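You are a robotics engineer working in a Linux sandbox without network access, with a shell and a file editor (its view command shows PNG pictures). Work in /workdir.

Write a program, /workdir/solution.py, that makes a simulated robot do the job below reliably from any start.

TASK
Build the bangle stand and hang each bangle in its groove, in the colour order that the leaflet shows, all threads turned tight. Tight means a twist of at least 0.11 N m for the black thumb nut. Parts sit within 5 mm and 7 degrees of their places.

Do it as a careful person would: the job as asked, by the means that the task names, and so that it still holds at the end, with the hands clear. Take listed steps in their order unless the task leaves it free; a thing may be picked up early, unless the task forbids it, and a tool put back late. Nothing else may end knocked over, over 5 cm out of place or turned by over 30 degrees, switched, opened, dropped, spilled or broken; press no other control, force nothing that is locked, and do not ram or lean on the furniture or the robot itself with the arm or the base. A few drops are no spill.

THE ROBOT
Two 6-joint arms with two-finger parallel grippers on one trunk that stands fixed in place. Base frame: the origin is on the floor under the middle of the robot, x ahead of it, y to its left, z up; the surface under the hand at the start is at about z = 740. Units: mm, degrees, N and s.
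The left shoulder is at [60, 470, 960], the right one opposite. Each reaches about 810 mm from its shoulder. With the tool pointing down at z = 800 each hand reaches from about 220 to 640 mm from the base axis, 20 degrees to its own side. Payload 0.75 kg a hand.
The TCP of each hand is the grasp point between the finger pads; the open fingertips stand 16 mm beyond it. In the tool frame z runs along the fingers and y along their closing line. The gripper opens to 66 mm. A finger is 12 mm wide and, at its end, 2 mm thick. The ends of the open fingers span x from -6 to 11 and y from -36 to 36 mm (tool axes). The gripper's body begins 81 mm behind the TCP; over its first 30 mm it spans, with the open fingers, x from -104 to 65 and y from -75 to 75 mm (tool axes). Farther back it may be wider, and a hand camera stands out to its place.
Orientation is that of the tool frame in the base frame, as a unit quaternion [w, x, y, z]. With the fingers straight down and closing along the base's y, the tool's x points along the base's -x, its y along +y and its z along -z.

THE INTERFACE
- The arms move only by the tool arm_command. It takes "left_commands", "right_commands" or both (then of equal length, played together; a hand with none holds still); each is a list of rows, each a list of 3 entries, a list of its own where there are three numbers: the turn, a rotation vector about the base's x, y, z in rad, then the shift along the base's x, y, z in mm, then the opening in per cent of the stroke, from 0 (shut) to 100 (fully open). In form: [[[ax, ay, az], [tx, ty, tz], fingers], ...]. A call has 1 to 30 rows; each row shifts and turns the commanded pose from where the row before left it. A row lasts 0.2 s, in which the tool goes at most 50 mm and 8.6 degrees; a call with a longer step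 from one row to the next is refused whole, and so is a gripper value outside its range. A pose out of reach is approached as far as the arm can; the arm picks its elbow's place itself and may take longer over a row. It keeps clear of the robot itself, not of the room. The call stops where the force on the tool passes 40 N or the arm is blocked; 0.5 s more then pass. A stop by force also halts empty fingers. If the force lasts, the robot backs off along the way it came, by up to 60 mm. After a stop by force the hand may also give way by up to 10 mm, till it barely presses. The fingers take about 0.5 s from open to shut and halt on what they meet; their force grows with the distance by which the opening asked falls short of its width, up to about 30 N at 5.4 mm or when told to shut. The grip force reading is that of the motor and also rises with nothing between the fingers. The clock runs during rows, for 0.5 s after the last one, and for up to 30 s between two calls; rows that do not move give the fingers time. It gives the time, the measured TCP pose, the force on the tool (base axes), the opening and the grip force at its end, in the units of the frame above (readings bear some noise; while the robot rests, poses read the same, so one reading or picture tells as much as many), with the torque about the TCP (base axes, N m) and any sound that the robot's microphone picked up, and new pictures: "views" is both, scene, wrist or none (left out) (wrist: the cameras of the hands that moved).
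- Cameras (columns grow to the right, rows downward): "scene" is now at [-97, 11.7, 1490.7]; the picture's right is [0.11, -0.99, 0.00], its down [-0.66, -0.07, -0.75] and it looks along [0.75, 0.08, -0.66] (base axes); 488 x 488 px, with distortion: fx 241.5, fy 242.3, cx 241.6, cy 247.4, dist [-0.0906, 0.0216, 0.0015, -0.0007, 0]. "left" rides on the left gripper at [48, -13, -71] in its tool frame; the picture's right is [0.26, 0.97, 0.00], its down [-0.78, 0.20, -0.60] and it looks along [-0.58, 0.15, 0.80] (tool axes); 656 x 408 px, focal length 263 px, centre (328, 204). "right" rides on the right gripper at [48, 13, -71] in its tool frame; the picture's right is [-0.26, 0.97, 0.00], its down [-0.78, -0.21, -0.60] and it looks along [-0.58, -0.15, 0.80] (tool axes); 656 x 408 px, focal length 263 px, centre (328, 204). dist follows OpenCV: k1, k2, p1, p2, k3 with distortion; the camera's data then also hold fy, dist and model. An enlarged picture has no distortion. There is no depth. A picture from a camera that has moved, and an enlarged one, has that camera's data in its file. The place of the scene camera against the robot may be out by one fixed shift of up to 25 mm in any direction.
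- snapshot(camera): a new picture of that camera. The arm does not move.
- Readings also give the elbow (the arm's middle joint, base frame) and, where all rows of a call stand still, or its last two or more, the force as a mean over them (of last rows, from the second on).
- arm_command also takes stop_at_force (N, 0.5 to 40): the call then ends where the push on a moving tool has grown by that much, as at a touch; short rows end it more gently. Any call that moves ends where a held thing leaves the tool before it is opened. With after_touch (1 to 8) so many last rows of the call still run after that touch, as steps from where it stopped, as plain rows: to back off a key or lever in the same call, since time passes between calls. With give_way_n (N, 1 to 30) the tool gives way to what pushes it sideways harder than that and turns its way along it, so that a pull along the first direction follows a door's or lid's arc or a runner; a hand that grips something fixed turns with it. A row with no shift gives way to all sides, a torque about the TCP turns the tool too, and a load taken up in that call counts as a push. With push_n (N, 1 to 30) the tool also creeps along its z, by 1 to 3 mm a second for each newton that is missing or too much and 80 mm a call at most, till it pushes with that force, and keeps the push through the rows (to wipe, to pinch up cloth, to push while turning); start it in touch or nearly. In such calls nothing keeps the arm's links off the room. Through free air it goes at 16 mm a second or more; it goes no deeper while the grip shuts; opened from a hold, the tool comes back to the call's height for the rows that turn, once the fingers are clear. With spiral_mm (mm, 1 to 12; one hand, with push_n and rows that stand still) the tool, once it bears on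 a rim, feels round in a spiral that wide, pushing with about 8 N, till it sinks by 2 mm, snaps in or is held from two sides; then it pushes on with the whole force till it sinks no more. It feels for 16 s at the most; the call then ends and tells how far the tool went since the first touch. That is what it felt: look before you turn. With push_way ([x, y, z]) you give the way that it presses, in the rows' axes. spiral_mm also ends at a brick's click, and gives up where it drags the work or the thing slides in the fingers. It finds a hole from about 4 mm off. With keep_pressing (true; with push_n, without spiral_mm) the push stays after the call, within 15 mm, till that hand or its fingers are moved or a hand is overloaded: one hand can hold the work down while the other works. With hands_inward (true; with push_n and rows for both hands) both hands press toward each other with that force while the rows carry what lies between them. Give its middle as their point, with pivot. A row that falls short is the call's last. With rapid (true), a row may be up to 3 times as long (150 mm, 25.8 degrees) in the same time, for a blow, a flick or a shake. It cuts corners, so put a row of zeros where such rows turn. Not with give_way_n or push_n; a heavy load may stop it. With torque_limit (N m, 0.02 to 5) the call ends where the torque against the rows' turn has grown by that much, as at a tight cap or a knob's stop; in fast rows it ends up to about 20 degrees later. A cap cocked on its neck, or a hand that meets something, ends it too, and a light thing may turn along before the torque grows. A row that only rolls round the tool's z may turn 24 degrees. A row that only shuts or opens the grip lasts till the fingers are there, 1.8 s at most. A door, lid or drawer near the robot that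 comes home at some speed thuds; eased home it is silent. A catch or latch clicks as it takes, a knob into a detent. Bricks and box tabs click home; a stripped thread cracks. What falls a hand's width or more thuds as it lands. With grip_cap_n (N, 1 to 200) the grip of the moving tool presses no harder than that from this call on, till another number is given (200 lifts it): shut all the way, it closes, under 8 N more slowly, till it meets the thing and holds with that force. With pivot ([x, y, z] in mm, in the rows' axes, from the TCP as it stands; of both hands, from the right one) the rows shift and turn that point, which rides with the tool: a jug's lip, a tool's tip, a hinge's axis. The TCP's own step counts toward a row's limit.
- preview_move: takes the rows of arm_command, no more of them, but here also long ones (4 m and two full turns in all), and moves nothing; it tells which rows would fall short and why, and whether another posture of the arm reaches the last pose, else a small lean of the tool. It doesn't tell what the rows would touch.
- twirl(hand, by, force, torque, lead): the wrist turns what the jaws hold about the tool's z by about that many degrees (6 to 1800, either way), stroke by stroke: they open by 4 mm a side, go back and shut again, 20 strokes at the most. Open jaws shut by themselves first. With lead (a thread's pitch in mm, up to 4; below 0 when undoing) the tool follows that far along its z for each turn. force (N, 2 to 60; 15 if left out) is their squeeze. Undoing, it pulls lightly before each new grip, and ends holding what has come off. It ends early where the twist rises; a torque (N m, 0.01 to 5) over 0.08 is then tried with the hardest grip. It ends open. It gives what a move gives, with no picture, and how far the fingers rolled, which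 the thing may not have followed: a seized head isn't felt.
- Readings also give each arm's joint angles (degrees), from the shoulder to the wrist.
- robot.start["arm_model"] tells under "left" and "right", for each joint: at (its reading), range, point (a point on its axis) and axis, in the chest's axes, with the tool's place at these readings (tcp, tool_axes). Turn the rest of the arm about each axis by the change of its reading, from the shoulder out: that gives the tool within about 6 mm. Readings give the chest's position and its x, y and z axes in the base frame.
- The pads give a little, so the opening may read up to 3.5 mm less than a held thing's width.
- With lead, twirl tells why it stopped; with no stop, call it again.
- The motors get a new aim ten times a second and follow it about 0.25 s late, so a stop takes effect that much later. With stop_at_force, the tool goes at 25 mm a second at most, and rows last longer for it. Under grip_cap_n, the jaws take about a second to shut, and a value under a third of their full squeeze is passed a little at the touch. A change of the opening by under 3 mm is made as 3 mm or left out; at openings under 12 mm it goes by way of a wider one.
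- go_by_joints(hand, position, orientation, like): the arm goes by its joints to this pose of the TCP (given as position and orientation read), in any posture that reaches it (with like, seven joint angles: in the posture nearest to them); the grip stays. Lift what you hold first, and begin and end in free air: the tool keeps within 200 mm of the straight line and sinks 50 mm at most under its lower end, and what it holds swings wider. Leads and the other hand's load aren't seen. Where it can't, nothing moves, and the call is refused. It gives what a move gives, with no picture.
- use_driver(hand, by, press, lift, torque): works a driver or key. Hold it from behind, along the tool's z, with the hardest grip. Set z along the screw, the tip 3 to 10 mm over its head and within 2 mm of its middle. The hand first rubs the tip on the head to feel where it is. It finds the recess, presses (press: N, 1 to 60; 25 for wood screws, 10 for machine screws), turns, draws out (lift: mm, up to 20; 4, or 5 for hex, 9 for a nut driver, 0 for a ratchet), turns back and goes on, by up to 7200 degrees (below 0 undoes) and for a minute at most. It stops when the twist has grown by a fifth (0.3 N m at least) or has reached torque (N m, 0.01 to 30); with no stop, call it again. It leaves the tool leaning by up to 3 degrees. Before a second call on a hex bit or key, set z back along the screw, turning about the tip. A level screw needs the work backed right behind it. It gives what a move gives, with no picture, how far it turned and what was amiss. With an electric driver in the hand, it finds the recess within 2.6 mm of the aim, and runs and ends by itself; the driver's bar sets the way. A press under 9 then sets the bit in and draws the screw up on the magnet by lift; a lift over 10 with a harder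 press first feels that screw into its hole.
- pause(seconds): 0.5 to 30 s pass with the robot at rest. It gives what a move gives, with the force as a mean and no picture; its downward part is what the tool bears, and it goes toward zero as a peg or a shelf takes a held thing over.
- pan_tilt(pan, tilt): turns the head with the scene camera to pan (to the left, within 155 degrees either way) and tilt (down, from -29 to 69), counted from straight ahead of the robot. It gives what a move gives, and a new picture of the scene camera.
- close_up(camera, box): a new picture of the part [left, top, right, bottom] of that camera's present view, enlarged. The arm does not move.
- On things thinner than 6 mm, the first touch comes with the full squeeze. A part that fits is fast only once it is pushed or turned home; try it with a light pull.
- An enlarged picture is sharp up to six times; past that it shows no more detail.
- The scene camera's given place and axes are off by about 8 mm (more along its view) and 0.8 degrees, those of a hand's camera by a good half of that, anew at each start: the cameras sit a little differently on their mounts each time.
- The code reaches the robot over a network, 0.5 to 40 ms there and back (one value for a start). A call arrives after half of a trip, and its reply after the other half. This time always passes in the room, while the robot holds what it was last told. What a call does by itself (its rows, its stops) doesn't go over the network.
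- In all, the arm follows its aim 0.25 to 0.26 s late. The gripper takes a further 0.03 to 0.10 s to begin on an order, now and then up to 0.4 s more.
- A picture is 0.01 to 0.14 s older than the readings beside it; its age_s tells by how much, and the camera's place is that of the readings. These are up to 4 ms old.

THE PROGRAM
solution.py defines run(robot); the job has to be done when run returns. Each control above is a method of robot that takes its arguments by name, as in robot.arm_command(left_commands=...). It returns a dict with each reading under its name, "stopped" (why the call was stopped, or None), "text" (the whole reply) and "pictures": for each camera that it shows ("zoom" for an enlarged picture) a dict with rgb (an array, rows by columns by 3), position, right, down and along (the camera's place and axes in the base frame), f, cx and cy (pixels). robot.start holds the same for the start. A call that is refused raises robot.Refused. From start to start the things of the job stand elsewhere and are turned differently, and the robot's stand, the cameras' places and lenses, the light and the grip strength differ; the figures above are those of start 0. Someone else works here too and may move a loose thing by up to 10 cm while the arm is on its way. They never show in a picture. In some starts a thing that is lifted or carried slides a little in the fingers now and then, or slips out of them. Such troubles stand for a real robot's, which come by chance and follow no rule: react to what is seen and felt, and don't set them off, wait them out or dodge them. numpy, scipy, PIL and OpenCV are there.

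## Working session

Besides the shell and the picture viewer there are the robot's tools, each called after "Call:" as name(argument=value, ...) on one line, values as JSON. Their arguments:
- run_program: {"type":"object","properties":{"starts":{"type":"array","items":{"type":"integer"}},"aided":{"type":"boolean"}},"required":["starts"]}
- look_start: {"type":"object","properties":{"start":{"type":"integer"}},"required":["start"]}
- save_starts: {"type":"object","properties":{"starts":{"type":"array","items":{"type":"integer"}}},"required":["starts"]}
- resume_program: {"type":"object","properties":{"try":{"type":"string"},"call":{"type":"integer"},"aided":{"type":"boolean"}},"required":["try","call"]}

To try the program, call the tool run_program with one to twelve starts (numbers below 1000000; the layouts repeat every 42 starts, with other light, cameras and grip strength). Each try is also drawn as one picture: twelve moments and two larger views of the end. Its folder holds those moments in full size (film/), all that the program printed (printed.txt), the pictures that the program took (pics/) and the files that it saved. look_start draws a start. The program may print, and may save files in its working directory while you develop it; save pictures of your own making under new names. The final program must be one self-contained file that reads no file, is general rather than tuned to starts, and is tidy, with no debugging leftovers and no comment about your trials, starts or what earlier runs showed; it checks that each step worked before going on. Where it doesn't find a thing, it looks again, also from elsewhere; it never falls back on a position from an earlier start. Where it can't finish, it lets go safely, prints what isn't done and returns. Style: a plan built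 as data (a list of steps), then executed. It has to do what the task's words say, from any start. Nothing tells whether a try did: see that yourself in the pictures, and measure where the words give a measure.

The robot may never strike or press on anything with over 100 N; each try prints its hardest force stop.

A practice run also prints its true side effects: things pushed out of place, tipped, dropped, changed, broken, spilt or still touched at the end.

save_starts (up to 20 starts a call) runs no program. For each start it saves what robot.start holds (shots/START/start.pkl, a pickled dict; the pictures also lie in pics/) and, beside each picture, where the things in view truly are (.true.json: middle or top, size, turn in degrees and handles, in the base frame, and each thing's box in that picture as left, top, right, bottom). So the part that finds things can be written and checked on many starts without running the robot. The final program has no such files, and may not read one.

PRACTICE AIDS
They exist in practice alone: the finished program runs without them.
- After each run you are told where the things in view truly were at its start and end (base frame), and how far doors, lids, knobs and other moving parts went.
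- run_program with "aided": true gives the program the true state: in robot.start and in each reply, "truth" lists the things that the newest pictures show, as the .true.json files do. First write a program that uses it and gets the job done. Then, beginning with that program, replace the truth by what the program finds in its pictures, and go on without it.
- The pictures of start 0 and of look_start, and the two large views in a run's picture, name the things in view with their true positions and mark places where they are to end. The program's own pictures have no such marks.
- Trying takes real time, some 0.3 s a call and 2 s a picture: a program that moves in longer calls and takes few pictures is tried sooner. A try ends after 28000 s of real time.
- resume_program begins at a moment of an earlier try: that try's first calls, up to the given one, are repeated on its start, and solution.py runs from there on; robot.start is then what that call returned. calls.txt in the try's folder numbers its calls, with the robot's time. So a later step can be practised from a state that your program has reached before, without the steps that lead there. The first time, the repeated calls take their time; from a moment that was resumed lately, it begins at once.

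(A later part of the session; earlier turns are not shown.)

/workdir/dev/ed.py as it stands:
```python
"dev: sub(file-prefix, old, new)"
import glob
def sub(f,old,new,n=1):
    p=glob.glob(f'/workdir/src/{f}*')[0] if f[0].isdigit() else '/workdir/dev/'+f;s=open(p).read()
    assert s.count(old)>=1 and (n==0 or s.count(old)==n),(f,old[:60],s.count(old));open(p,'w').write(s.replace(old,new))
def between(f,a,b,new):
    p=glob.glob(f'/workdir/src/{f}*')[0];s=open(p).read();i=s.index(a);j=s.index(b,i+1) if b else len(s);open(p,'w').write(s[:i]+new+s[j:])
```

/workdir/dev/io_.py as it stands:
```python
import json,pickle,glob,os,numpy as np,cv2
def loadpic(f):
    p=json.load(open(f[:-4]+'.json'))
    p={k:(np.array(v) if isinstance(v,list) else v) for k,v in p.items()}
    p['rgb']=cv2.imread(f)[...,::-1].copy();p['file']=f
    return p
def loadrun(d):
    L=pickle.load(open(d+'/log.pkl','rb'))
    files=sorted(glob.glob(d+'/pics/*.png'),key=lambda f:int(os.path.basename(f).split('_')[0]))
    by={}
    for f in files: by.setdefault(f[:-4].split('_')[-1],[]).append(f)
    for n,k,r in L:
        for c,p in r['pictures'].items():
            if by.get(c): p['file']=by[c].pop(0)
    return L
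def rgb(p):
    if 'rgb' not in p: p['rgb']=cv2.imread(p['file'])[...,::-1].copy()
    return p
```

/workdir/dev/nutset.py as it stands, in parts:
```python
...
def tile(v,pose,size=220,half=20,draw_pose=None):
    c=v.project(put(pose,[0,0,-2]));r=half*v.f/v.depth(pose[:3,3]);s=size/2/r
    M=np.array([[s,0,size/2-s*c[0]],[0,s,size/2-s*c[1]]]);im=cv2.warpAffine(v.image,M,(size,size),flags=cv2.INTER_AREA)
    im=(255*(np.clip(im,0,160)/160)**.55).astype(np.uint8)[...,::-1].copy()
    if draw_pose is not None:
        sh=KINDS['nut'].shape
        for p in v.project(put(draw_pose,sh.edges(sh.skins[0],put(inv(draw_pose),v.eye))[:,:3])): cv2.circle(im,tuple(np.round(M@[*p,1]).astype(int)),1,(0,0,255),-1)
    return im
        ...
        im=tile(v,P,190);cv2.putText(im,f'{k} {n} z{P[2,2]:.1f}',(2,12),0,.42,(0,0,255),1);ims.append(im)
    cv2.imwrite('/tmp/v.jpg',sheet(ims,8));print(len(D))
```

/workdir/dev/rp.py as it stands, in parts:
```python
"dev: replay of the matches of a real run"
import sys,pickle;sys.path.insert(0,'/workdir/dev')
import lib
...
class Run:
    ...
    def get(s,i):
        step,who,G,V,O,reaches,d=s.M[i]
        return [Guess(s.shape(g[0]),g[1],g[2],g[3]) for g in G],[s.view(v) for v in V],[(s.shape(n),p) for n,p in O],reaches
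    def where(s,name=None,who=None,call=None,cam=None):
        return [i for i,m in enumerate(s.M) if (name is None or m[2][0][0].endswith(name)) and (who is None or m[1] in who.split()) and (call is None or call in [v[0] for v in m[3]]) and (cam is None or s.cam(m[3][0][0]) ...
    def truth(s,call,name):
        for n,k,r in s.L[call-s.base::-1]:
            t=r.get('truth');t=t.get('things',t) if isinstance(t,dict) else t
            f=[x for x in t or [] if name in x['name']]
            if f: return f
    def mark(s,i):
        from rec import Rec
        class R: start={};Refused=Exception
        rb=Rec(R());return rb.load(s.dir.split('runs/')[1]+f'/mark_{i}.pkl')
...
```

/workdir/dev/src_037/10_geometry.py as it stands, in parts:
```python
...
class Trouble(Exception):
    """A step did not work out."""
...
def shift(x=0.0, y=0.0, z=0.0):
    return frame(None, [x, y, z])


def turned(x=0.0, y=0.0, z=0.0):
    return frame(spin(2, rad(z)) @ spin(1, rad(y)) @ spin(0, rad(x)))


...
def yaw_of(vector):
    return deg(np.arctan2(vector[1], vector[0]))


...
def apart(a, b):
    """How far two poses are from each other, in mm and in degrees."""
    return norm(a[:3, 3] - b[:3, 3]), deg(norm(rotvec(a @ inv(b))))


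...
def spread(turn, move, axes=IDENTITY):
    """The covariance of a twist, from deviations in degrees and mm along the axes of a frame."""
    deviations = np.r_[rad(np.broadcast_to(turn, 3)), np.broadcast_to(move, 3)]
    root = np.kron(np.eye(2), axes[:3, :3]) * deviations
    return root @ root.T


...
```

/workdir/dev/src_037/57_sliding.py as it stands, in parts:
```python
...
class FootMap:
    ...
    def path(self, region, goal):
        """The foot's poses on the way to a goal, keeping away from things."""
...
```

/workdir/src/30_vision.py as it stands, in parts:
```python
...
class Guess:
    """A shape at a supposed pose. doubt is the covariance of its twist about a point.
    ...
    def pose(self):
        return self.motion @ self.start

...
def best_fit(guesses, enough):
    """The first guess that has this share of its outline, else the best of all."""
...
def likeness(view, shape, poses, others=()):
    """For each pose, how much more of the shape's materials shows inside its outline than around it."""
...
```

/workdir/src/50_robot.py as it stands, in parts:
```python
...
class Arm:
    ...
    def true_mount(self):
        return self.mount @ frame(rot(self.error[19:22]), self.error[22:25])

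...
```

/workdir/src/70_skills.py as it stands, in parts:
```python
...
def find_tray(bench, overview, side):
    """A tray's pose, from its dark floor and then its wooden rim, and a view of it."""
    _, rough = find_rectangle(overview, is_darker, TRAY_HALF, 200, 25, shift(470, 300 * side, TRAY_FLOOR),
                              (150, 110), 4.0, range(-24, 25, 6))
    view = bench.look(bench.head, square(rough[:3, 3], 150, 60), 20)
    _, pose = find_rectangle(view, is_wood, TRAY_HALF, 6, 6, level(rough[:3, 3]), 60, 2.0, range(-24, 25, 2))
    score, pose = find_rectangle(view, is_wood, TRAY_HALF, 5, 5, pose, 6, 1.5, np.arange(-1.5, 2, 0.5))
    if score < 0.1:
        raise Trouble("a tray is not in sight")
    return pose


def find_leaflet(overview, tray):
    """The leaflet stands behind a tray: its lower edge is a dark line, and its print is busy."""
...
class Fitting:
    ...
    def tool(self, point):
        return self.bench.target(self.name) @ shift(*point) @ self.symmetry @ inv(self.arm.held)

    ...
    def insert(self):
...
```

```bash
cd /workdir; python - <<'EOF'
import sys;sys.path.insert(0,'/workdir/dev')
from ed import *
sub('70','''    if score < 0.1:
        raise Trouble("a tray is not in sight")
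    return pose
''','''    if score < 0.1:
        raise Trouble("a tray is not in sight")
    # Rolls may hide the left tray's near rim, and its post holder hides the far one.
    options = [pose @ shift(x=x) for x in range(-40, 41, 2)]
    return options[likeness(view, FULL_HOLDER, options).argmax()] if side > 0 else pose
''')
sub('70','''from its dark floor and then its wooden rim, and a view of it."""''','''from its dark floor and then its wooden rim."""''')
EOF
awk '/^== 19/{p=1} p' runs/037_start201/log.txt | grep -v "identify\|find" | cut -c1-160 | head -12; cat > dev/t_c.py <<'EOF'
from rp import *
R=Run('037_start201')
for c in range(808,815):
    n,k,r=R.L[c]
    if n=='arm_command': print(c,len(k.get('right_commands',k.get('left_commands'))),r['right_position'],r['right_width'],r['right_gripper_force'],r['stopped'],[l for l in r['text'].split('\n') if not l.split(':')[0].startswith(('left_','right_','chest','head','t'))][:4])
n,k,r=R.L[813];p=np.array(R.L[812][2]['right_position'])+np.cumsum([x[1] for x in k['right_commands']],axis=0);print(p[::3].round().tolist())
print(R.truth(812,'orange'))
EOF
/tmp/py t_c.py | cut -c1-330; grep -c "slipped out" runs/03[0-7]*/log.txt runs/03[0-5]*/printed.txt | grep -v ":0"
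```

```text
== 19 put the orange bangle in its place (call 802, sim 826, real 1619, cpu 61)
   804 travel right [412.9, -200.8, 860.7] tilt 1 q [39, 26, 92, 3, 60, 44] off [4.5, 0.5, 2.8]
   805 sight_part [-3.1, 0.0, -0.0] 0.4 0.97 96
   807 settle [1.8, -0.8, 0.3] -> [0.1, -0.9, -0.1] 0.6 n 1 
   810 settle [-0.3, -1.3, 0.6] -> [1.1, -0.4, 0.6] 0.8 n 2 
   811 grip 11.2
Trying to put the orange bangle in its place: the right arm was stopped: stopped in row 24 (right hand): the held thing left the tool; the commanded pose is now
   815 travel left [290.0, 440.0, 1060.0] tilt 0 q [5, -26, 116, -1, 91, 10] off [-0.5, -0.6, -2.8]
   816 travel right [290.0, -430.0, 1060.0] tilt 0 q [15, -26, 114, 3, 88, 14] off [0.1, 4.3, 12.2]
   821 travel left [246.4, 41.5, 987.2] tilt 1 q [67, 20, 77, -2, 85, 3] off [-0.4, 0.4, 1.8]
   823 travel left [290.0, 440.0, 1060.0] tilt 0 q [5, -27, 116, -1, 91, 10] off [-0.9, -0.9, -0.3]
   846 travel left [401.2, 166.0, 987.2] tilt 1 q [42, 17, 81, -2, 83, 3] off [-1.2, 0.7, -0.7]
808 3 [405.3, -178.5, 818.3] 25.3 0.1 None ["right joints allow a turn about the tool's z of: [130.0, -220.0]"]
809 1 [404.3, -177.6, 818.3] 25.3 0.2 None ["right joints allow a turn about the tool's z of: [130.0, -220.0]"]
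810 1 [406.7, -177.7, 818.3] 25.3 0.0 None ["right joints allow a turn about the tool's z of: [130.0, -220.0]"]
811 1 [407.0, -177.7, 818.4] 11.2 29.5 None ["right joints allow a turn about the tool's z of: [130.0, -220.0]"]
812 5 [403.3, -178.0, 861.0] 11.2 29.6 None ["right joints allow a turn about the tool's z of: [130.0, -220.0]"]
814 26 [242.7, -0.6, 927.6] 0.0 22.1 stopped in row 24 (right hand): the held thing left the tool; the commanded pose is now the measured one ["right joints allow a turn about the tool's z of: [200.0, -140.0]", 'heard: thud', 'stopped in row 24 (right hand): the held thing left the tool; the commanded pose is now the measured onTraceback (most recent call last):
  File "/workdir/dev/t_c.py", line 6, in <module>
    n,k,r=R.L[813];p=np.array(R.L[812][2]['right_position'])+np.cumsum([x[1] for x in k['right_commands']],axis=0);print(p[::3].round().tolist())
                                                                                      ~^^^^^^^^^^^^^^^^^^
KeyError: 'right_commands'
```

```bash
cd /workdir; awk '/^== 13/{p=1} /^== 19/{p=0} p' runs/037_start200/log.txt | grep -v "settle\|stroke w\|travel\|sight\|identify" | sed 's/drift.*//; s/(np.float64(//; s/stroke [0-9]* //' | cut -c1-120 | awk '{printf "%s;", $0; if(NR%2==0) print ""}' | sed 's/  */ /g' | head -48
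```

```text
== 13 put the top nut in its place (call 387, sim 317, real 646, cpu 30); 395 grip 20.4;
 402 measure [(0.31, 21), (0.91, 119), (0.91, 409)] chg [2.9, 0.7] at [3.2, 3.8, 33.6] [-0.5, -0.2, 0.0] ; 406 measure [(0.36, 35), (0.92, 116), (0.91, 411)] chg [2.2, 0.5] at [5.6, -3.6, 32.2] [0.2, 6.2, 0.0] ;
 411 measure [(0.34, 31), (0.86, 101), (0.9, 368)] chg [0.7, 1.0] at [0.1, -0.2, 14.4] [-1.1, -0.3, 0.0] ; 415 measure [(0.37, 33), (0.86, 102), (0.92, 366)] chg [1.7, 0.6] at [-0.0, -0.2, 14.4] [-2.5, -0.6, 0.0] ;
 430 measure [(0.36, 30), (1.0, 88), (0.9, 347)] chg [1.2, 0.7] at [0.3, 0.7, 8.0] [0.1, 1.0, -0.0] ; 434 measure [(0.4, 38), (1.0, 91), (0.92, 348)] chg [0.3, 0.5] at [2.6, 1.1, 8.9] [8.2, 8.1, 0.0] ;
 439 measure [(0.68, 53), (0.82, 82), (0.9, 333)] chg [4.2, 0.1] at [-2.2, 4.0, 9.7] [-0.0, 0.7, -0.0] ;Trying to put the top nut in its place: the nut does not go home;
 442 measure [(0.68, 46), (0.82, 78), (0.89, 328)] chg [0.6, 0.4] at [-2.2, 3.9, 9.8] [0.3, 0.6, -0.0] ; 449 measure [(0.68, 48), (0.8, 98), (0.91, 360)] chg [0.4, 0.2] at [-6.4, -2.2, 12.2] [0.8, -1.5, 0.0] ;
 464 measure [(0.63, 44), (1.0, 61), (0.88, 279)] chg [0.4, 0.3] at [-0.0, 0.1, 4.0] [0.3, 1.0, 0.0] ; 469 measure [(0.64, 183), (1.0, 74), (0.88, 376)] chg [2.2, 1.6] at [0.1, 0.0, 4.1] [-0.1, 1.3, 0.0] ;
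== 14 turn the top nut tight (call 469, sim 366, real 744, cpu 38); 469 turning left 0 [98.6, -201.4];
 477 measure [(0.78, 172), (1.0, 115), (0.9, 459)] chg [0.6, 0.8] at [0.1, 0.1, 3.9] [-0.9, 1.0, 0.0] ; 481 1.0), np.float64(0.04)) [];
 483 1.0), np.float64(0.07)) []; 485 1.0), np.float64(0.02)) [];
 489 measure [(0.81, 135), (1.0, 112), (0.89, 428)] chg [2.1, 0.6] at [-0.2, -0.2, 1.8] [-0.3, 0.9, 0.0] ; 491 1.0), np.float64(0.05)) [];
 493 1.0), np.float64(0.03)) []; 495 1.0), np.float64(0.05)) [];
 499 measure [(0.79, 133), (1.0, 106), (0.87, 404)] chg [2.6, 0.4] at [-0.5, -0.1, -0.8] [-0.0, 0.7, 0.0] ; 501 1.0), np.float64(0.04)) [];
 503 0.25), inf) ['stopped in row 7 (left hand): the torque grew by the amount asked; the commanded pose is now the me; 508 1.0), np.float64(0.15)) [];
 511 0.0), inf) ['stopped in row 3 (left hand): the torque grew by the amount asked; the commanded pose is now the mea; 516 1.0), np.float64(0.17)) [];
 519 0.0), inf) ['stopped in row 3 (left hand): the torque grew by the amount asked; the commanded pose is now the mea; 525 1.0), np.float64(0.21)) [];
 529 measure [(0.74, 121), (1.0, 110), (0.87, 401)] chg [1.0, 0.1] at [-0.4, -0.2, -1.8] [-0.1, 0.7, 0.0] ;== 15 put the middle nut in its place (call 531, sim 471, real 922, cpu 41);
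 542 grip 20.4; 549 measure [(0.72, 65), (0.96, 49), (0.95, 268)] chg [1.1, 0.9] at [-0.6, -1.5, 25.8] [0.3, 0.5, -0.0] ;
 553 measure [(0.71, 65), (0.92, 34), (0.93, 248)] chg [0.3, 0.4] at [-0.6, 1.3, 14.8] [-0.1, 0.0, -0.0] ; 568 measure [(0.71, 62), (0.6, 26), (0.93, 234)] chg [0.2, 0.5] at [0.4, -0.3, 4.1] [0.1, 1.4, 0.0] ;
 573 measure [(0.71, 157), (0.66, 29), (0.93, 289)] chg [2.3, 1.6] at [-0.1, 1.8, 4.2] [0.1, 1.2, 0.0] ;== 16 turn the middle nut tight (call 573, sim 508, real 999, cpu 45);
 573 turning left 0 [91.8, -208.2]; 581 measure [(0.78, 170), (0.42, 18), (0.89, 411)] chg [0.7, 1.3] at [-0.2, -0.1, 4.2] [-0.6, 1.2, 0.0] ;
 585 1.0), np.float64(0.06)) []; 590 1.0), np.float64(0.04)) [];
 593 1.0), np.float64(0.03)) []; 597 measure [(0.78, 122), (0.31, 14), (0.9, 345)] chg [2.1, 0.4] at [-1.2, -0.7, 2.1] [-0.1, 1.1, 0.0] ;
 600 1.0), np.float64(0.05)) []; 603 1.0), np.float64(0.03)) [];
 606 1.0), np.float64(0.04)) []; 610 measure [(0.71, 114), (0.29, 12), (0.9, 324)] chg [2.8, 0.6] at [-1.0, -0.7, -0.7] [0.5, 1.4, -0.0] ;
 615 1.0), np.float64(0.03)) []; 618 0.3125), inf) ['stopped in row 7 (left hand): the torque grew by the amount asked; the commanded pose is now the ;
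 622 1.0), np.float64(0.18)) []; 624 0.0), inf) ['stopped in row 3 (left hand): the torque grew by the amount asked; the commanded pose is now the mea;
 629 1.0), np.float64(0.04)) []; 633 0.125), inf) ['stopped in row 4 (left hand): the torque grew by the amount asked; the commanded pose is now the m;
 638 1.0), np.float64(0.18)) []; 641 0.0), inf) ['stopped in row 4 (left hand): the torque grew by the amount asked; the commanded pose is now the mea;
 646 1.0), np.float64(0.09)) []; 651 0.0), inf) ['stopped in row 4 (left hand): the torque grew by the amount asked; the commanded pose is now the mea;
 656 1.0), np.float64(0.14)) [];Trying to turn the middle nut tight: the middle nut does not run down;
 658 turning left 0 [91.9, -208.1]; 663 measure [(0.75, 162), (0.3, 13), (0.9, 408)] chg [1.4, 0.6] at [-0.8, -0.3, -2.0] [-0.0, 1.2, 0.0] ;
 668 0.0), inf) ['stopped in row 3 (left hand): the torque grew by the amount asked; the commanded pose is now the mea; 673 1.0), np.float64(0.17)) [];
 676 0.0), inf) ['stopped in row 4 (left hand): the torque grew by the amount asked; the commanded pose is now the mea; 681 1.0), np.float64(0.17)) [];
 686 0.0), inf) ['stopped in row 4 (left hand): the torque grew by the amount asked; the commanded pose is now the mea; 692 1.0), np.float64(0.21)) [];
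 696 measure [(0.73, 113), (0.33, 15), (0.9, 331)] chg [0.2, 0.4] at [-0.6, -0.5, -2.1] [0.4, 1.5, -0.0] ;== 17 put the low nut in its place (call 698, sim 678, real 1332, cpu 51);
 709 grip 20.7; 716 measure [(0.54, 46), (1.0, 28), (0.88, 254)] chg [1.0, 1.1] at [-1.8, 1.7, 31.3] [0.6, -1.1, 0.0] ;
 720 measure [(0.56, 33), (0.58, 7), (0.86, 209)] chg [0.6, 0.5] at [-1.2, 0.1, 14.2] [0.0, -0.4, 0.0] ; 728 measure [(0.52, 30), (0.67, 8), (0.88, 201)] chg [0.3, 0.2] at [0.8, 0.2, 5.5] [-0.1, -0.1, -0.0] ;
 733 measure [(0.72, 157), (0.67, 8), (0.89, 272)] chg [1.2, 0.8] at [-0.0, -0.4, 4.8] [-0.1, -0.7, -0.0] ;== 18 turn the low nut tight (call 733, sim 707, real 1390, cpu 55);
 733 turning right 0 [206.6, -93.4]; 738 measure [(0.88, 155), (0.75, 9), (0.9, 222)] chg [0.7, 1.2] at [-0.2, -0.4, 4.0] [1.1, -0.8, 0.0] ;
 742 1.0), np.float64(0.07)) []; 746 1.0), np.float64(0.03)) [];
 748 1.0), np.float64(0.02)) []; 752 measure [(0.73, 101), (0.67, 8), (0.88, 169)] chg [2.5, 0.4] at [-0.1, -0.5, 1.5] [1.5, -1.1, -0.0] ;
 754 1.0), np.float64(0.04)) []; 757 1.0), np.float64(0.05)) [];
 759 1.0), np.float64(0.02)) []; 763 measure [(0.66, 82), (0.83, 10), (0.83, 185)] chg [2.6, 0.3] at [-0.4, -0.9, -1.1] [1.6, -1.4, -0.0] ;
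 766 1.0), np.float64(0.03)) []; 768 0.3125), inf) ['stopped in row 7 (right hand): the torque grew by the amount asked; the commanded pose is now the;
 773 1.0), np.float64(0.06)) []; 777 0.0625), inf) ['stopped in row 4 (right hand): the torque grew by the amount asked; the commanded pose is now the;
 783 1.0), np.float64(0.18)) []; 787 0.0625), inf) ['stopped in row 4 (right hand): the torque grew by the amount asked; the commanded pose is now the;
 792 1.0), np.float64(0.16)) []; 794 0.0625), inf) ['stopped in row 4 (right hand): the torque grew by the amount asked; the commanded pose is now the;
```

```bash
cd /workdir; cat > dev/t_c.py <<'EOF'
from rp import *
import glob
for d in sorted(glob.glob('/workdir/runs/0*')):
    try: L=loadrun(d)
    except Exception: continue
    held=0
    for i,(n,k,r) in enumerate(L):
        if not isinstance(r,dict): continue
        t=r.get('text','')
        if 'left the tool' in t or 'thud' in t:
            h='right' if 'right_commands' in k else 'left';print(d[-12:],i,len(k.get(h+'_commands',[])),r[h+'_position'],(r['stopped'] or '')[:60],'thud' in t)
R=Run('037_start201');n,k,r=R.L[814];p=np.array(R.L[812][2]['right_position'])+np.cumsum([x[1] for x in k['right_commands']],axis=0);print(p[::3].round().tolist())
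b=R.mark(18);print(b.edge[:2,3].round(),b.foot.pose[:2,3].round(),yaw_of(b.foot.pose[:3,0]))
EOF
/tmp/py t_c.py | cut -c1-230 | head -30; grep -h "no longer where\|otherwise" runs/037*/log.txt runs/03[0-5]*/printed.txt runs/02[89]*/printed.txt | sed 's/.*: //' | sort | uniq -c
```

```text
s/019_start0 13 13 [391.3, 90.3, 854.6]  True
s/023_start0 32 27 [387.1, 91.5, 869.2] stopped in row 27 (right hand): the held thing left the tool False
/029_start88 174 30 [498.0, 160.2, 859.6] stopped in row 13 (left hand): the held thing left the tool; False
030_start130 532 30 [399.7, 204.9, 1018.4]  True
030_start130 566 5 [398.4, 196.9, 997.5]  True
030_start130 570 16 [378.7, 226.7, 1059.3]  True
030_start135 617 30 [399.7, 200.7, 1047.1]  True
034_start134 196 17 [360.2, 85.5, 907.5] stopped in row 7 (left hand): the held thing left the tool;  False
034_start134 234 17 [359.9, 83.4, 906.0] stopped in row 8 (left hand): the held thing left the tool;  False
034_start134 315 17 [333.4, -16.5, 860.0] stopped in row 17 (right hand): the held thing left the tool False
034_start134 325 17 [323.3, 2.1, 861.4] stopped in row 10 (right hand): the held thing left the tool False
034_start134 337 17 [331.7, -0.2, 854.2] stopped in row 9 (left hand): the held thing left the tool;  False
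037_start201 814 26 [242.7, -0.6, 927.6] stopped in row 24 (right hand): the held thing left the tool True
037_start202 739 2 [391.0, 35.2, 921.4]  True
[[407.0, -175.0, 878.0], [413.0, -167.0, 1002.0], [385.0, -173.0, 1105.0], [352.0, -124.0, 1100.0], [309.0, -80.0, 1100.0], [259.0, -44.0, 1102.0], [229.0, -17.0, 1072.0], [237.0, -1.0, 958.0], [242.0, -22.0, 860.0]]
[291.  -0.] [388.  17.] 78.76506133711344
      1 the long roll is no longer where it was
      1 the long roll lies otherwise than it seemed
      5 the nut is no longer where it was
      3 the nut lies otherwise than it seemed
      8 the short post is no longer where it was
      1 the short roll is no longer where it was
      8 the sign is no longer where it was
      1 the sign lies otherwise than it seemed
```

```bash
cd /workdir; cat > dev/t_c.py <<'EOF'
from rp import *
import time
for n in ('037_start200','037_start201','037_start202','037_start205','037_start206','037_start207','037_start203','035_start134'):
    R=Run(n);last=-99
    for i in R.where(who='measure'):
        g0=R.M[i][2][0];c=R.M[i][3][0][0]
        if g0[5]>.52 or abs(g0[2][3,3]-6.25)>.01 or c-last<25: continue
        last=c;G,V,O,re=R.get(i);tool=V[0].pose@inv(R.mark(4).arms[V[0].cam=='right'].true_mount());held=inv(tool)@G[0].start;t=time.process_time()
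        starts=[tool@shift(x,0,z)@turned(y=a)@held for a,x,z in product((0,-12,12),(0,-6,6),(0,-6,6))]
        S=[Guess(G[0].shape,s,spread(4,3),tool[:3,3]).fit(V,O+[(g.shape,g.start) for g in G[1:]],(16,8,4,2)) for s in starts]
        b=best_fit(S,2);print(n[-3:],c,g0[0],round(g0[5],2),g0[6],'->',round(b.share,2),b.count,((inv(tool)@b.pose)-held)[:3,3].round(1),round(apart(b.pose,G[0].start)[1]),'first',next((k for k,s in enumerate(S) if s.share>.6),None),round(time.process_time()-t,1))
EOF
/tmp/py t_c.py
```

```text
200 400 nut 0.31 21 -> 0.57 29 [ 1.3  0.5 -2.2] 16 first None 1.2
200 428 nut 0.36 30 -> 0.61 41 [ 0.1  1.1 -5.1] 12 first 22 1.4
200 726 nut 0.52 30 -> 0.56 43 [ 1.   0.3 -3.4] 1 first None 1.4
200 970 orange bangle 0.51 99 -> 0.6 127 [-0.2  0.3  0. ] 11 first 1 1.7
200 1055 purple bangle 0.52 84 -> 0.59 75 [ 0.1 -2.   0.4] 12 first None 1.8
200 1083 white bangle 0.35 80 -> 0.41 89 [ 0.   0.4 -3.9] 2 first None 2.1
200 1112 black bangle 0.51 116 -> 0.53 131 [-0.3  0.6 -1. ] 7 first None 1.7
201 740 nut 0.5 39 -> 0.47 40 [-0.1  0.6  0.4] 1 first None 1.5
201 1098 white bangle 0.37 91 -> 0.46 119 [ 2.4 -0.2 -0.7] 12 first None 2.1
201 1142 black bangle 0.39 102 -> 0.52 115 [1.2 0.6 0.3] 4 first None 2.0
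202 542 nut 0.52 38 -> 0.66 45 [-2.7 -2.   5.9] 10 first 10 1.6
202 578 nut 0.48 36 -> 0.7 51 [-1.4 -0.9  6.2] 9 first 1 1.4
202 609 nut 0.45 35 -> 0.68 49 [-1.9 -0.9  5.6] 11 first 1 1.5
202 646 nut 0.41 30 -> 0.82 39 [ 3.2  0.3 -6.7] 2 first 7 1.4
202 676 nut 0.44 32 -> 0.75 55 [-3.  -1.5  6.5] 11 first 10 1.3
202 705 nut 0.49 38 -> 0.66 50 [-2.9 -1.4  5.9] 10 first 23 1.5
202 736 nut 0.51 28 -> 0.77 47 [-1.7 -0.6  4.7] 11 first 23 1.5
202 957 purple bangle 0.49 86 -> 0.59 92 [-1.4 -0.  -4. ] 8 first None 1.6
202 985 white bangle 0.28 67 -> 0.37 91 [-6.6  0.2  0.9] 11 first None 2.0
205 128 sign 0.2 32 -> 0.29 53 [-6.5 -0.8 -6. ] 2 first None 1.5
205 158 sign 0.22 34 -> 0.26 46 [-5.9 -0.5 -5.2] 2 first None 1.4
205 188 sign 0.2 32 -> 0.27 48 [-6.2  1.1 -7.2] 2 first None 1.4
206 1113 nut 0.44 24 -> 0.71 26 [-1.8 -0.3 -7.1] 12 first 10 1.7
206 1143 nut 0.39 29 -> 0.58 23 [-1.3  3.6 -6.5] 12 first None 1.6
206 1171 nut 0.39 26 -> 0.65 28 [-6.2  1.1  0.7] 0 first 3 1.3Traceback (most recent call last):
  File "/workdir/dev/t_c.py", line 8, in <module>
    last=c;G,V,O,re=R.get(i);tool=V[0].pose@inv(R.mark(4).arms[V[0].cam=='right'].true_mount());held=inv(tool)@G[0].start;t=time.process_time()
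                                                ~~~~~~^^^
  File "/workdir/dev/rp.py", line 33, in mark
    rb=Rec(R());return rb.load(s.dir.split('runs/')[1]+f'/mark_{i}.pkl')
                       ~~~~~~~^^^^^^^^^^^^^^^^^^^^^^^^^^^^^^^^^^^^^^^^^^
  File "/workdir/dev/rec.py", line 37, in load
    s.base,obj=U(open('/workdir/runs/'+path,'rb')).load();return obj
                 ~~~~^^^^^^^^^^^^^^^^^^^^^^^^^^^^
FileNotFoundError: [Errno 2] No such file or directory: '/workdir/runs/035_start134/mark_4.pkl'
```

```bash
cd /workdir; cat > dev/t_c.py <<'EOF'
from nutset import *
ims=[]
for n,cs in (('037_start200',(400,409,428,437,462,547,714,726)),('037_start201',(740,)),('037_start202',(542,))):
    R=Run(n)
    for c in cs:
        I=[i for i in R.where(name='nut',who='measure') if abs(R.M[i][3][0][0]-c)<3];i=I[0];G,V,O,re=R.get(i);P=R.M[i][2][0][4];D=R.M[i][6]
        col=[tile(v,d@P,156,22,d@P) for v,d in zip(V,D)];col+=[0*col[0]]*(3-len(col));col.insert(0,tile(V[0],D[0]@P,156,22))
        cv2.putText(col[0],f'{c} {R.M[i][2][0][5]:.2f}',(2,12),0,.45,(0,0,255));ims.append(np.vstack(col))
cv2.imwrite('/tmp/v.jpg',np.hstack(ims))
EOF
/tmp/py t_c.py
```

```text
(no output)
```

View /tmp/v.jpg

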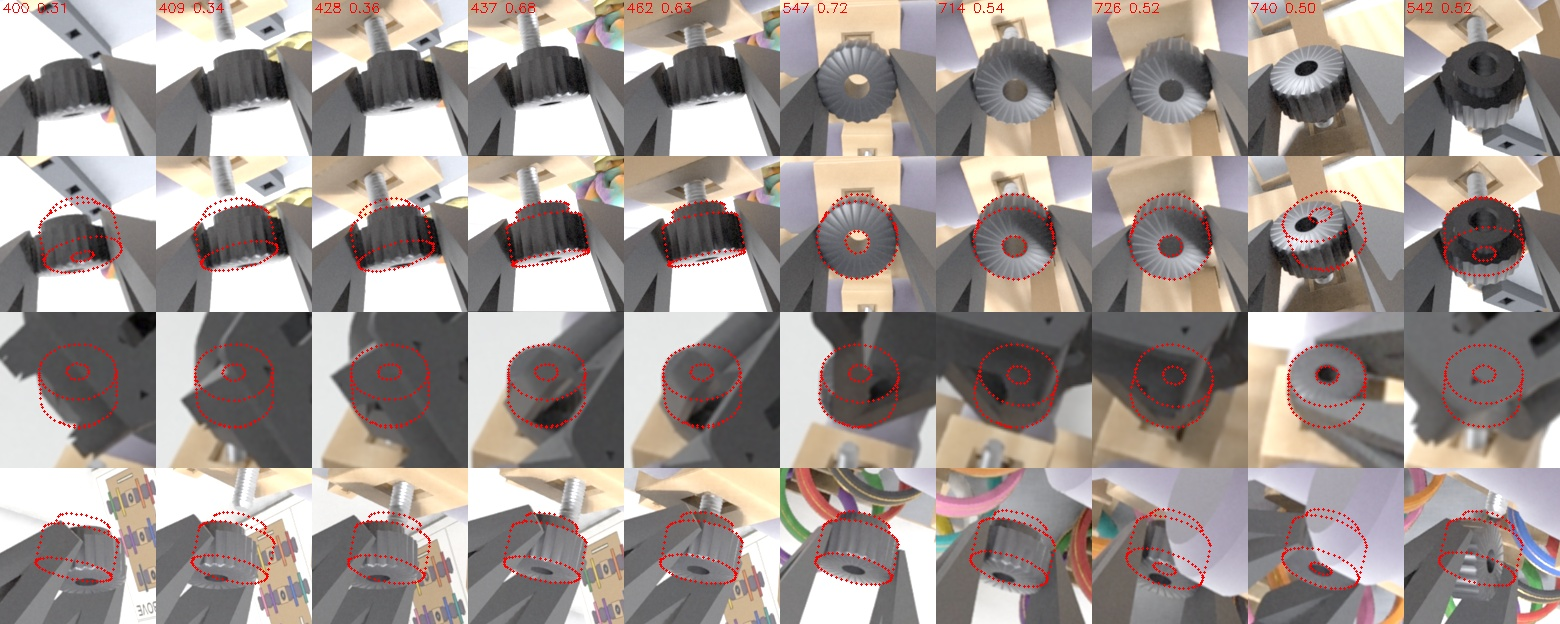

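```bash
cd /workdir; ls; wc -l src/*; cat src/60_bench.py
```

```text
dev
old
pics
runs
shots
solution.py
src
start0
   133 src/10_geometry.py
    64 src/20_kinematics.py
   201 src/25_solids.py
   357 src/30_vision.py
   235 src/40_parts.py
   306 src/50_robot.py
   162 src/55_planning.py
   139 src/57_sliding.py
   298 src/60_bench.py
   529 src/70_skills.py
    50 src/80_plan.py
  2474 total


# --------------------------------------------------------------- the bench

ON_TABLE = spread([0.02, 0.02, 4], [8, 8, 0.05])
LOOSE = spread([3, 3, 5], [4, 4, 3])
PLAY = {"foot": spread([0.02, 0.02, 0.5], [1, 1, 0.05]), "post": spread(1.5, 0.6), "roll": spread(2, 2)}
OWN_SLACK, WATCHER_SLACK, HEAD_SLACK = spread(0.4, 1.3), spread(0.3, 1.0), spread(0.15, 0.7)
SURE, LIKELY, POSSIBLE = 1.28, 1.15, 0.75      # scores of a find: its likeness and the share of its outline, added
WORK_AREA = np.array([[x, y, TABLE] for x in (200, 850) for y in (-560, 560)])


def square(centre, half, height=0.0):
    return centre + np.array(list(product((-half, half), (-half, half), (0, height))))


def is_darker(colour):
    light = colour.min(-1)
    return light < 0.6 * np.percentile(light, 80)


def brightening(grey):
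    rise = np.log((np.roll(grey, -2, 1) + 10) / (np.roll(grey, 2, 1) + 10))
    return rise * (np.roll(grey, -3, 1) > 0.6 * np.percentile(grey, 80))


def dark_line(grey):
    return 1 - grey / np.maximum(np.minimum(np.roll(grey, 2, 1), np.roll(grey, -2, 1)), 30)


class Part:
    """A part of the job. pose is None while it is lost, and seen is where it last was; place is where it is mounted."""

    def __init__(self, name, seen):
        self.name, self.kind, self.shape = name, KINDS[name], KINDS[name].shape
        self.pose, self.seen, self.place = None, seen, None

    def lose(self, seen):
        self.pose, self.seen, self.place = None, seen, None


class Bench:
    """The robot, and what it knows of the things on the table."""

    def __init__(self, robot):
        self.head, self.arms = Head(robot), []
        self.arms += [Arm(robot, hand, self.arms) for hand in SIDE]
        self.foot = Part("foot", WORK_AREA.mean(0))
        self.parts, self.fixtures, self.edge, self.watchers = [self.foot], [], None, set()

    def other(self, arm):
        return next(other for other in self.arms if other is not arm)

    def arm_near(self, point):
        return min(self.arms, key=lambda arm: norm(arm.shoulder - point))

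    def mounted(self, name):
        return next((part for part in self.parts if part.place == name), None)

    def target(self, name):
        return self.mounted(PLACES[name].parent).pose @ PLACES[name].offset

    def things(self, *without):
        without += tuple(arm.load for arm in self.arms)
        return self.fixtures + [(part.shape, part.pose) for part in self.parts
                                if part.pose is not None and part not in without]

    def ground(self, point):
        """The height of what there is to lie on at a point."""
        for shape, pose in self.things():
            if shape in (TRAY, FOOT) and (np.abs(put(inv(pose), point)[:2]) < shape.corners[2, :2]).all():
                return pose[2, 3]
        return TABLE

    # Getting about

    def space(self, arm, *without):
        return Space(self.things(*without) + self.other(arm).bodies())

    def travel(self, arm, pose, margin=20.0):
        """Go to a pose by a clear way. If the other arm is in that way, it is parked first."""
        arm.goal, end, other = pose, arm.joints_for(pose), self.other(arm)
        if not arm.allows(end):
            raise Trouble(f"the {arm.hand} arm cannot reach {pose[:3, 3].round()}")
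        roomy = min(Space(other.bodies()).gap(*body, False) for body in moving_bodies(arm, end)) > 35
        path = route(self.space(arm), arm, end, margin) if roomy or pose is PARK[arm.hand] else None
        if path is None and pose is not PARK[arm.hand]:
            self.park(other)
            path = route(self.space(arm), arm, end, margin)
        if path is None:
            raise Trouble(f"the {arm.hand} arm has no clear way to {pose[:3, 3].round()}")
        self.watchers.discard(arm)
        arm.follow(path).go()

    def viewpoint(self, arm, target, options):
        """The first pose that is open to an arm, of those from which its camera sees a target below its fingers."""
        space = self.space(arm)
        for azimuth, elevation, distance in options:
            pose = tool_pose([0, 0, 0], azimuth + 180, 74 - elevation)
            eye = target + distance * (np.cos(rad(elevation)) * heading(azimuth) + np.sin(rad(elevation)) * EZ)
            pose[:3, 3] = eye - put(pose, arm.mount[:3, 3])
            q = arm.joints_for(pose)
            if arm.allows(q, 6) and min(space.gap(*body) for body in moving_bodies(arm, q)) > 30:
                return pose
        raise Trouble(f"the {arm.hand} camera has nowhere to look from")

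    def watch(self, arm):
        """Set an idle arm's camera where it sees the stand from the side, under the other hand."""
        if arm in self.watchers:
            return
        side, along = -SIDE[arm.hand], yaw_of(self.foot.pose[:3, 0])

        def cost(option):
            azimuth, elevation, distance = option
            blocked = max(0, 28 - abs(wrap(2 * (azimuth - along))) / 2)
            return abs(side * azimuth - 105) / 20 + blocked / 5 + abs(elevation - 30) / 8 + abs(distance - 420) / 60

        options = sorted(product(side * np.arange(75, 146, 10), (30, 38, 46), (350, 390, 420, 460)), key=cost)
        arm.opening = FULL_OPENING
        self.travel(arm, self.viewpoint(arm, put(self.foot.pose, [16, 0, 80]), options))
        self.locate_foot()
        arm.sight(FOOT, self.foot.pose, self.things(self.foot) + self.other(arm).bodies())
        self.watchers.add(arm)

    def park(self, *arms):
        for arm in arms:
            if apart(arm.pose, PARK[arm.hand])[0] > 40:
                self.travel(arm, PARK[arm.hand])

    # Looking

    def look(self, camera, points, margin=25.0, slack=EXACT):
        view = camera.look(points, margin)
        view.slack = slack
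        for arm in self.arms:
            for shape, pose in arm.bodies() if arm is not camera else []:
                view.cover(shape, pose, 1.5)
        return view

    def views(self, arm, points, margin):
        """Views from a working arm's own camera, the head and the other arm, if that is watching."""
        cameras = [(arm, OWN_SLACK), (self.head, HEAD_SLACK)]
        cameras += [(watcher, WATCHER_SLACK) for watcher in self.watchers if watcher is not arm]
        return [self.look(camera, points, margin, slack) for camera, slack in cameras]

    def search_foot(self, doubt):
        """A fit of the foot from scratch, with its holes and its slot where the picture is dark."""
        middle = shift(500 if self.edge is None else self.edge[0, 3] + 270, 0, FOOT_TOP - 6)
        score, rough = find_rectangle(self.look(self.head, WORK_AREA, 0), is_wood, FOOT_HALF + 2, 200, 24,
                                      middle, (220, 300), 4.0, range(0, 180, 4))
        view, others = self.look(self.head, put(rough, FOOT.corners), 30), self.things(self.foot)
        pose = Guess(FOOT, shift(z=6) @ rough, doubt).fit([view], others, (24, 12, 6)).pose
        marks = [[x, 0, 0] for x in HOLE_X.values()] + [[SLOT_X, y, 0] for y in (-24, 0, 24)]
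        pose = min((pose, pose @ turned(z=180)), key=lambda p: sample(view.image, view.project(put(p, marks))).mean())
        guess = Guess(FOOT, pose, doubt).fit([view], others, (8, 4, 3, 3))
        if score < 0.3 or guess.share < 0.55:
            raise Trouble("the foot is not in sight")
        return guess

    def locate_foot(self, expected=None):
        """Look whether the foot is where it should be, else search for it. What is mounted on it goes along."""
        expected = self.foot.pose if expected is None else expected
        view, others = self.look(self.head, put(expected, FOOT.corners), 20), self.things(self.foot)
        if view.shows(view.project(put(expected, FOOT.points))).mean() < 0.3:
            return
        starts = [expected @ level([x, y, 0], yaw) for yaw, x, y in product((0, -7, 7), (0, -14, 14), (0, -14, 14))]
        guess = best_fit((Guess(FOOT_FACE, start, ON_TABLE).fit([view], others, (reach, 5, 2))
                          for start in starts for reach in (6, 14)), 0.85)
        if guess.share < 0.45:
            guess = self.search_foot(ON_TABLE)
        motion = level(guess.pose[:3, 3] * [1, 1, 0] + FOOT_TOP * EZ, yaw_of(guess.pose[:3, 0])) @ inv(self.foot.pose)
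        if not near(motion @ self.foot.pose, self.foot.pose, 0.8, 0.4):
            for part in self.parts:
                if part.place:
                    part.pose = motion @ part.pose

    def identify(self, part, view, spot, reach, starts=()):
        """The score and the pose of the best fit of a part in a view, lying within reach of a spot."""
        others, kind = self.things(part), part.kind
        centre = np.r_[spot[:2], self.ground(spot)]
        starts = list(starts) + [pose for _, pose in search(view, part.shape, kind.rests, centre, reach, others)]
        starts += [pose @ kind.flip for pose in starts if kind.flip is not None]
        guesses = [Guess(part.shape, pose, LOOSE).fit([view], others, (8, 4, 2)) for pose in starts]
        guesses = [guess for guess in guesses if guess.count > 12 and self.vacant(part, guess.pose)]
        if not guesses:
            return 0.0, None
        counts = np.array([guess.count for guess in guesses])
        scores = likeness(view, part.shape, [guess.pose for guess in guesses], others) + [g.share for g in guesses]
        best = (scores + 0.3 * counts / counts.max() + [hollowness(view, g.shape, g.pose) for g in guesses]).argmax()
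        return scores[best], guesses[best].pose

    def vacant(self, part, pose):
        """Whether a loose part at this pose would have its middle clear of all other things."""
        middle = put(pose, [part.shape.middle])
        return bool(part.place) or all(shape.gap(put(inv(place), middle)) > 1 for shape, place in self.things(part))

    def find(self, part, camera, centre, reach):
        """Search a square of the table for a part, with a closer look at whatever may be it."""
        centre, best, spots = np.r_[centre[:2], (TABLE + TRAY_FLOOR) / 2], (LIKELY, None), []
        view = self.look(camera, square(centre, reach, 30), 10)
        for _, rough in search(view, part.shape, part.kind.rests, centre, reach, self.things(part), 6):
            spot = put(rough, part.shape.middle)
            if best[0] < SURE and self.vacant(part, rough) and all(norm(spot - seen) > 12 for seen in spots):
                close = self.look(camera, put(rough, part.shape.corners), 25)
                best = max(best, self.identify(part, close, spot, 20), key=first)
                spots.append(spot)
        part.pose = best[1]
        return part.pose is not None

    def find_from_above(self, part, centre):
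        arm, target = self.arm_near(centre), np.r_[centre[:2], TABLE]
        azimuths = yaw_of(arm.shoulder - centre) + np.array([0, -30, 30])
        with suppress(Trouble):
            self.travel(arm, self.viewpoint(arm, target, product(azimuths, (75, 65, 55, 45), (330, 400))))
            if self.find(part, arm, centre, 140):
                return True
        self.park(arm)
        return False

    def seek(self, part):
        """Find a lost part, with the head and with the hands' cameras: near where it was, then all over."""
        self.park(*self.arms)
        self.locate_foot()
        tiles = [np.array([self.edge[0, 3] + x, y, TABLE]) for x in (130, 380) for y in (-390, -130, 130, 390)]
        tiles.sort(key=lambda tile: norm(tile - part.seen))
        for spots in ([part.seen], tiles):
            if (any(self.find(part, self.head, spot, 150) for spot in spots)
                    or any(self.find_from_above(part, spot) for spot in spots[:4])):
                return

    def sight_part(self, arm, part):
        """Where an arm's own camera sees a part that it is about to take."""
        middle = put(part.pose, part.shape.middle)
        view = self.look(arm, put(part.pose, part.shape.corners), 18)
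        starts = [shift(*view.pose[:3, :2] @ offset) @ part.pose for offset in product((0, -3.5, 3.5), repeat=2)]
        guess = best_fit((Guess(part.shape, start, LOOSE).fit([view], self.things(part), (10, 6, 3, 2))
                          for start in starts), 0.75)
        if guess.share > 0.5 and (part.kind.flip is None or part.place):
            return guess.pose
        score, pose = self.identify(part, view, middle, 25, [guess.pose])
        if pose is None or score < POSSIBLE and guess.share < 0.5:
            part.lose(middle)
            raise Trouble(f"the {part.name} is no longer where it was")
        return likest(part.kind, pose, part.pose)

    def measure(self, arm, part, pose, name, doubt):
        """Fit a part near a place, together with what carries that place, in all cameras at once.

        Returns its guess, and the motion that takes true places to those of the arm's own camera.
        """
        support = self.mounted(PLACES[name].parent)
        guesses = [Guess(part.shape, pose, doubt, put(pose, part.shape.middle)),
                   Guess(support.shape, support.pose, PLAY[support.name.split()[-1]])]
        entry = put(self.target(name), part.shape.corners[part.shape.corners[:, 2].argmin()] * EZ)
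        points = np.vstack([put(pose, part.shape.corners), square(entry, 16, 20)])
        drifts = match(guesses, self.views(arm, points, 14), self.things(part, support), (16, 16, 8, 4, 2))
        if guesses[1].share > 0.3:
            support.pose = guesses[1].pose
        return guesses[0], drifts[0]

    def measure_load(self, arm, name):
        guess, _ = self.measure(arm, arm.load, arm.pose @ arm.held, name, spread(2.5, 2.5))
        if guess.share < 0.4:
            view = self.look(arm, put(guess.start, guess.shape.corners), 25)
            pose = Guess(guess.shape, guess.start, spread(10, 6), arm.pose[:3, 3]).fit([view], (), (30, 20, 10, 5, 3)).pose
            guess, _ = self.measure(arm, arm.load, pose, name, spread(2.5, 2.5))
        if guess.share < 0.25:
            raise Trouble(f"the {arm.load.name} is not seen in the {arm.hand} hand")
        arm.held = inv(arm.pose) @ guess.pose

    def misfit(self, name):
        """How far the part in a place is from it, in mm and degrees."""
        part, target = self.mounted(name), self.target(name)
        return apart(likest(part.kind, part.pose, target), target)

    def glimpse(self, arm, part):
        """Whether a part shows near where it should be, when looked at from close by."""
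        middle = put(part.pose, part.shape.middle)
        azimuths = yaw_of(arm.shoulder - middle) + np.array([0, -35, 35, -70, 70])
        self.travel(arm, self.viewpoint(arm, middle, product(azimuths, (55, 40, 70), (200, 260, 330))))
        view = self.look(arm, put(part.pose, part.shape.corners), 30)
        guesses = [Guess(part.shape, part.pose @ shift(y=y), spread(5, 5)).fit([view], self.things(part), (14, 8, 4, 2))
                   for y in (0, -10, 10, -20, 20)]
        best = max(guesses, key=lambda guess: guess.count)
        part.pose = best.pose if best.share > 0.4 else part.pose
        return best.share > 0.4

    def inspect(self, arm, name):
        """Measure the part in a place anew. Returns the motion from true places to those of the arm's camera."""
        part = self.mounted(name)
        guess, drift = self.measure(arm, part, part.pose, name, spread(3, 3))
        if guess.share < 0.3 and not self.glimpse(arm, part):
            part.lose(part.pose[:3, 3])
            raise Trouble(f"the {part.name} is not in its place")
        if guess.share < 0.3:
            return IDENTITY
        part.pose = likest(part.kind, guess.pose, self.target(name))
        return drift
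```

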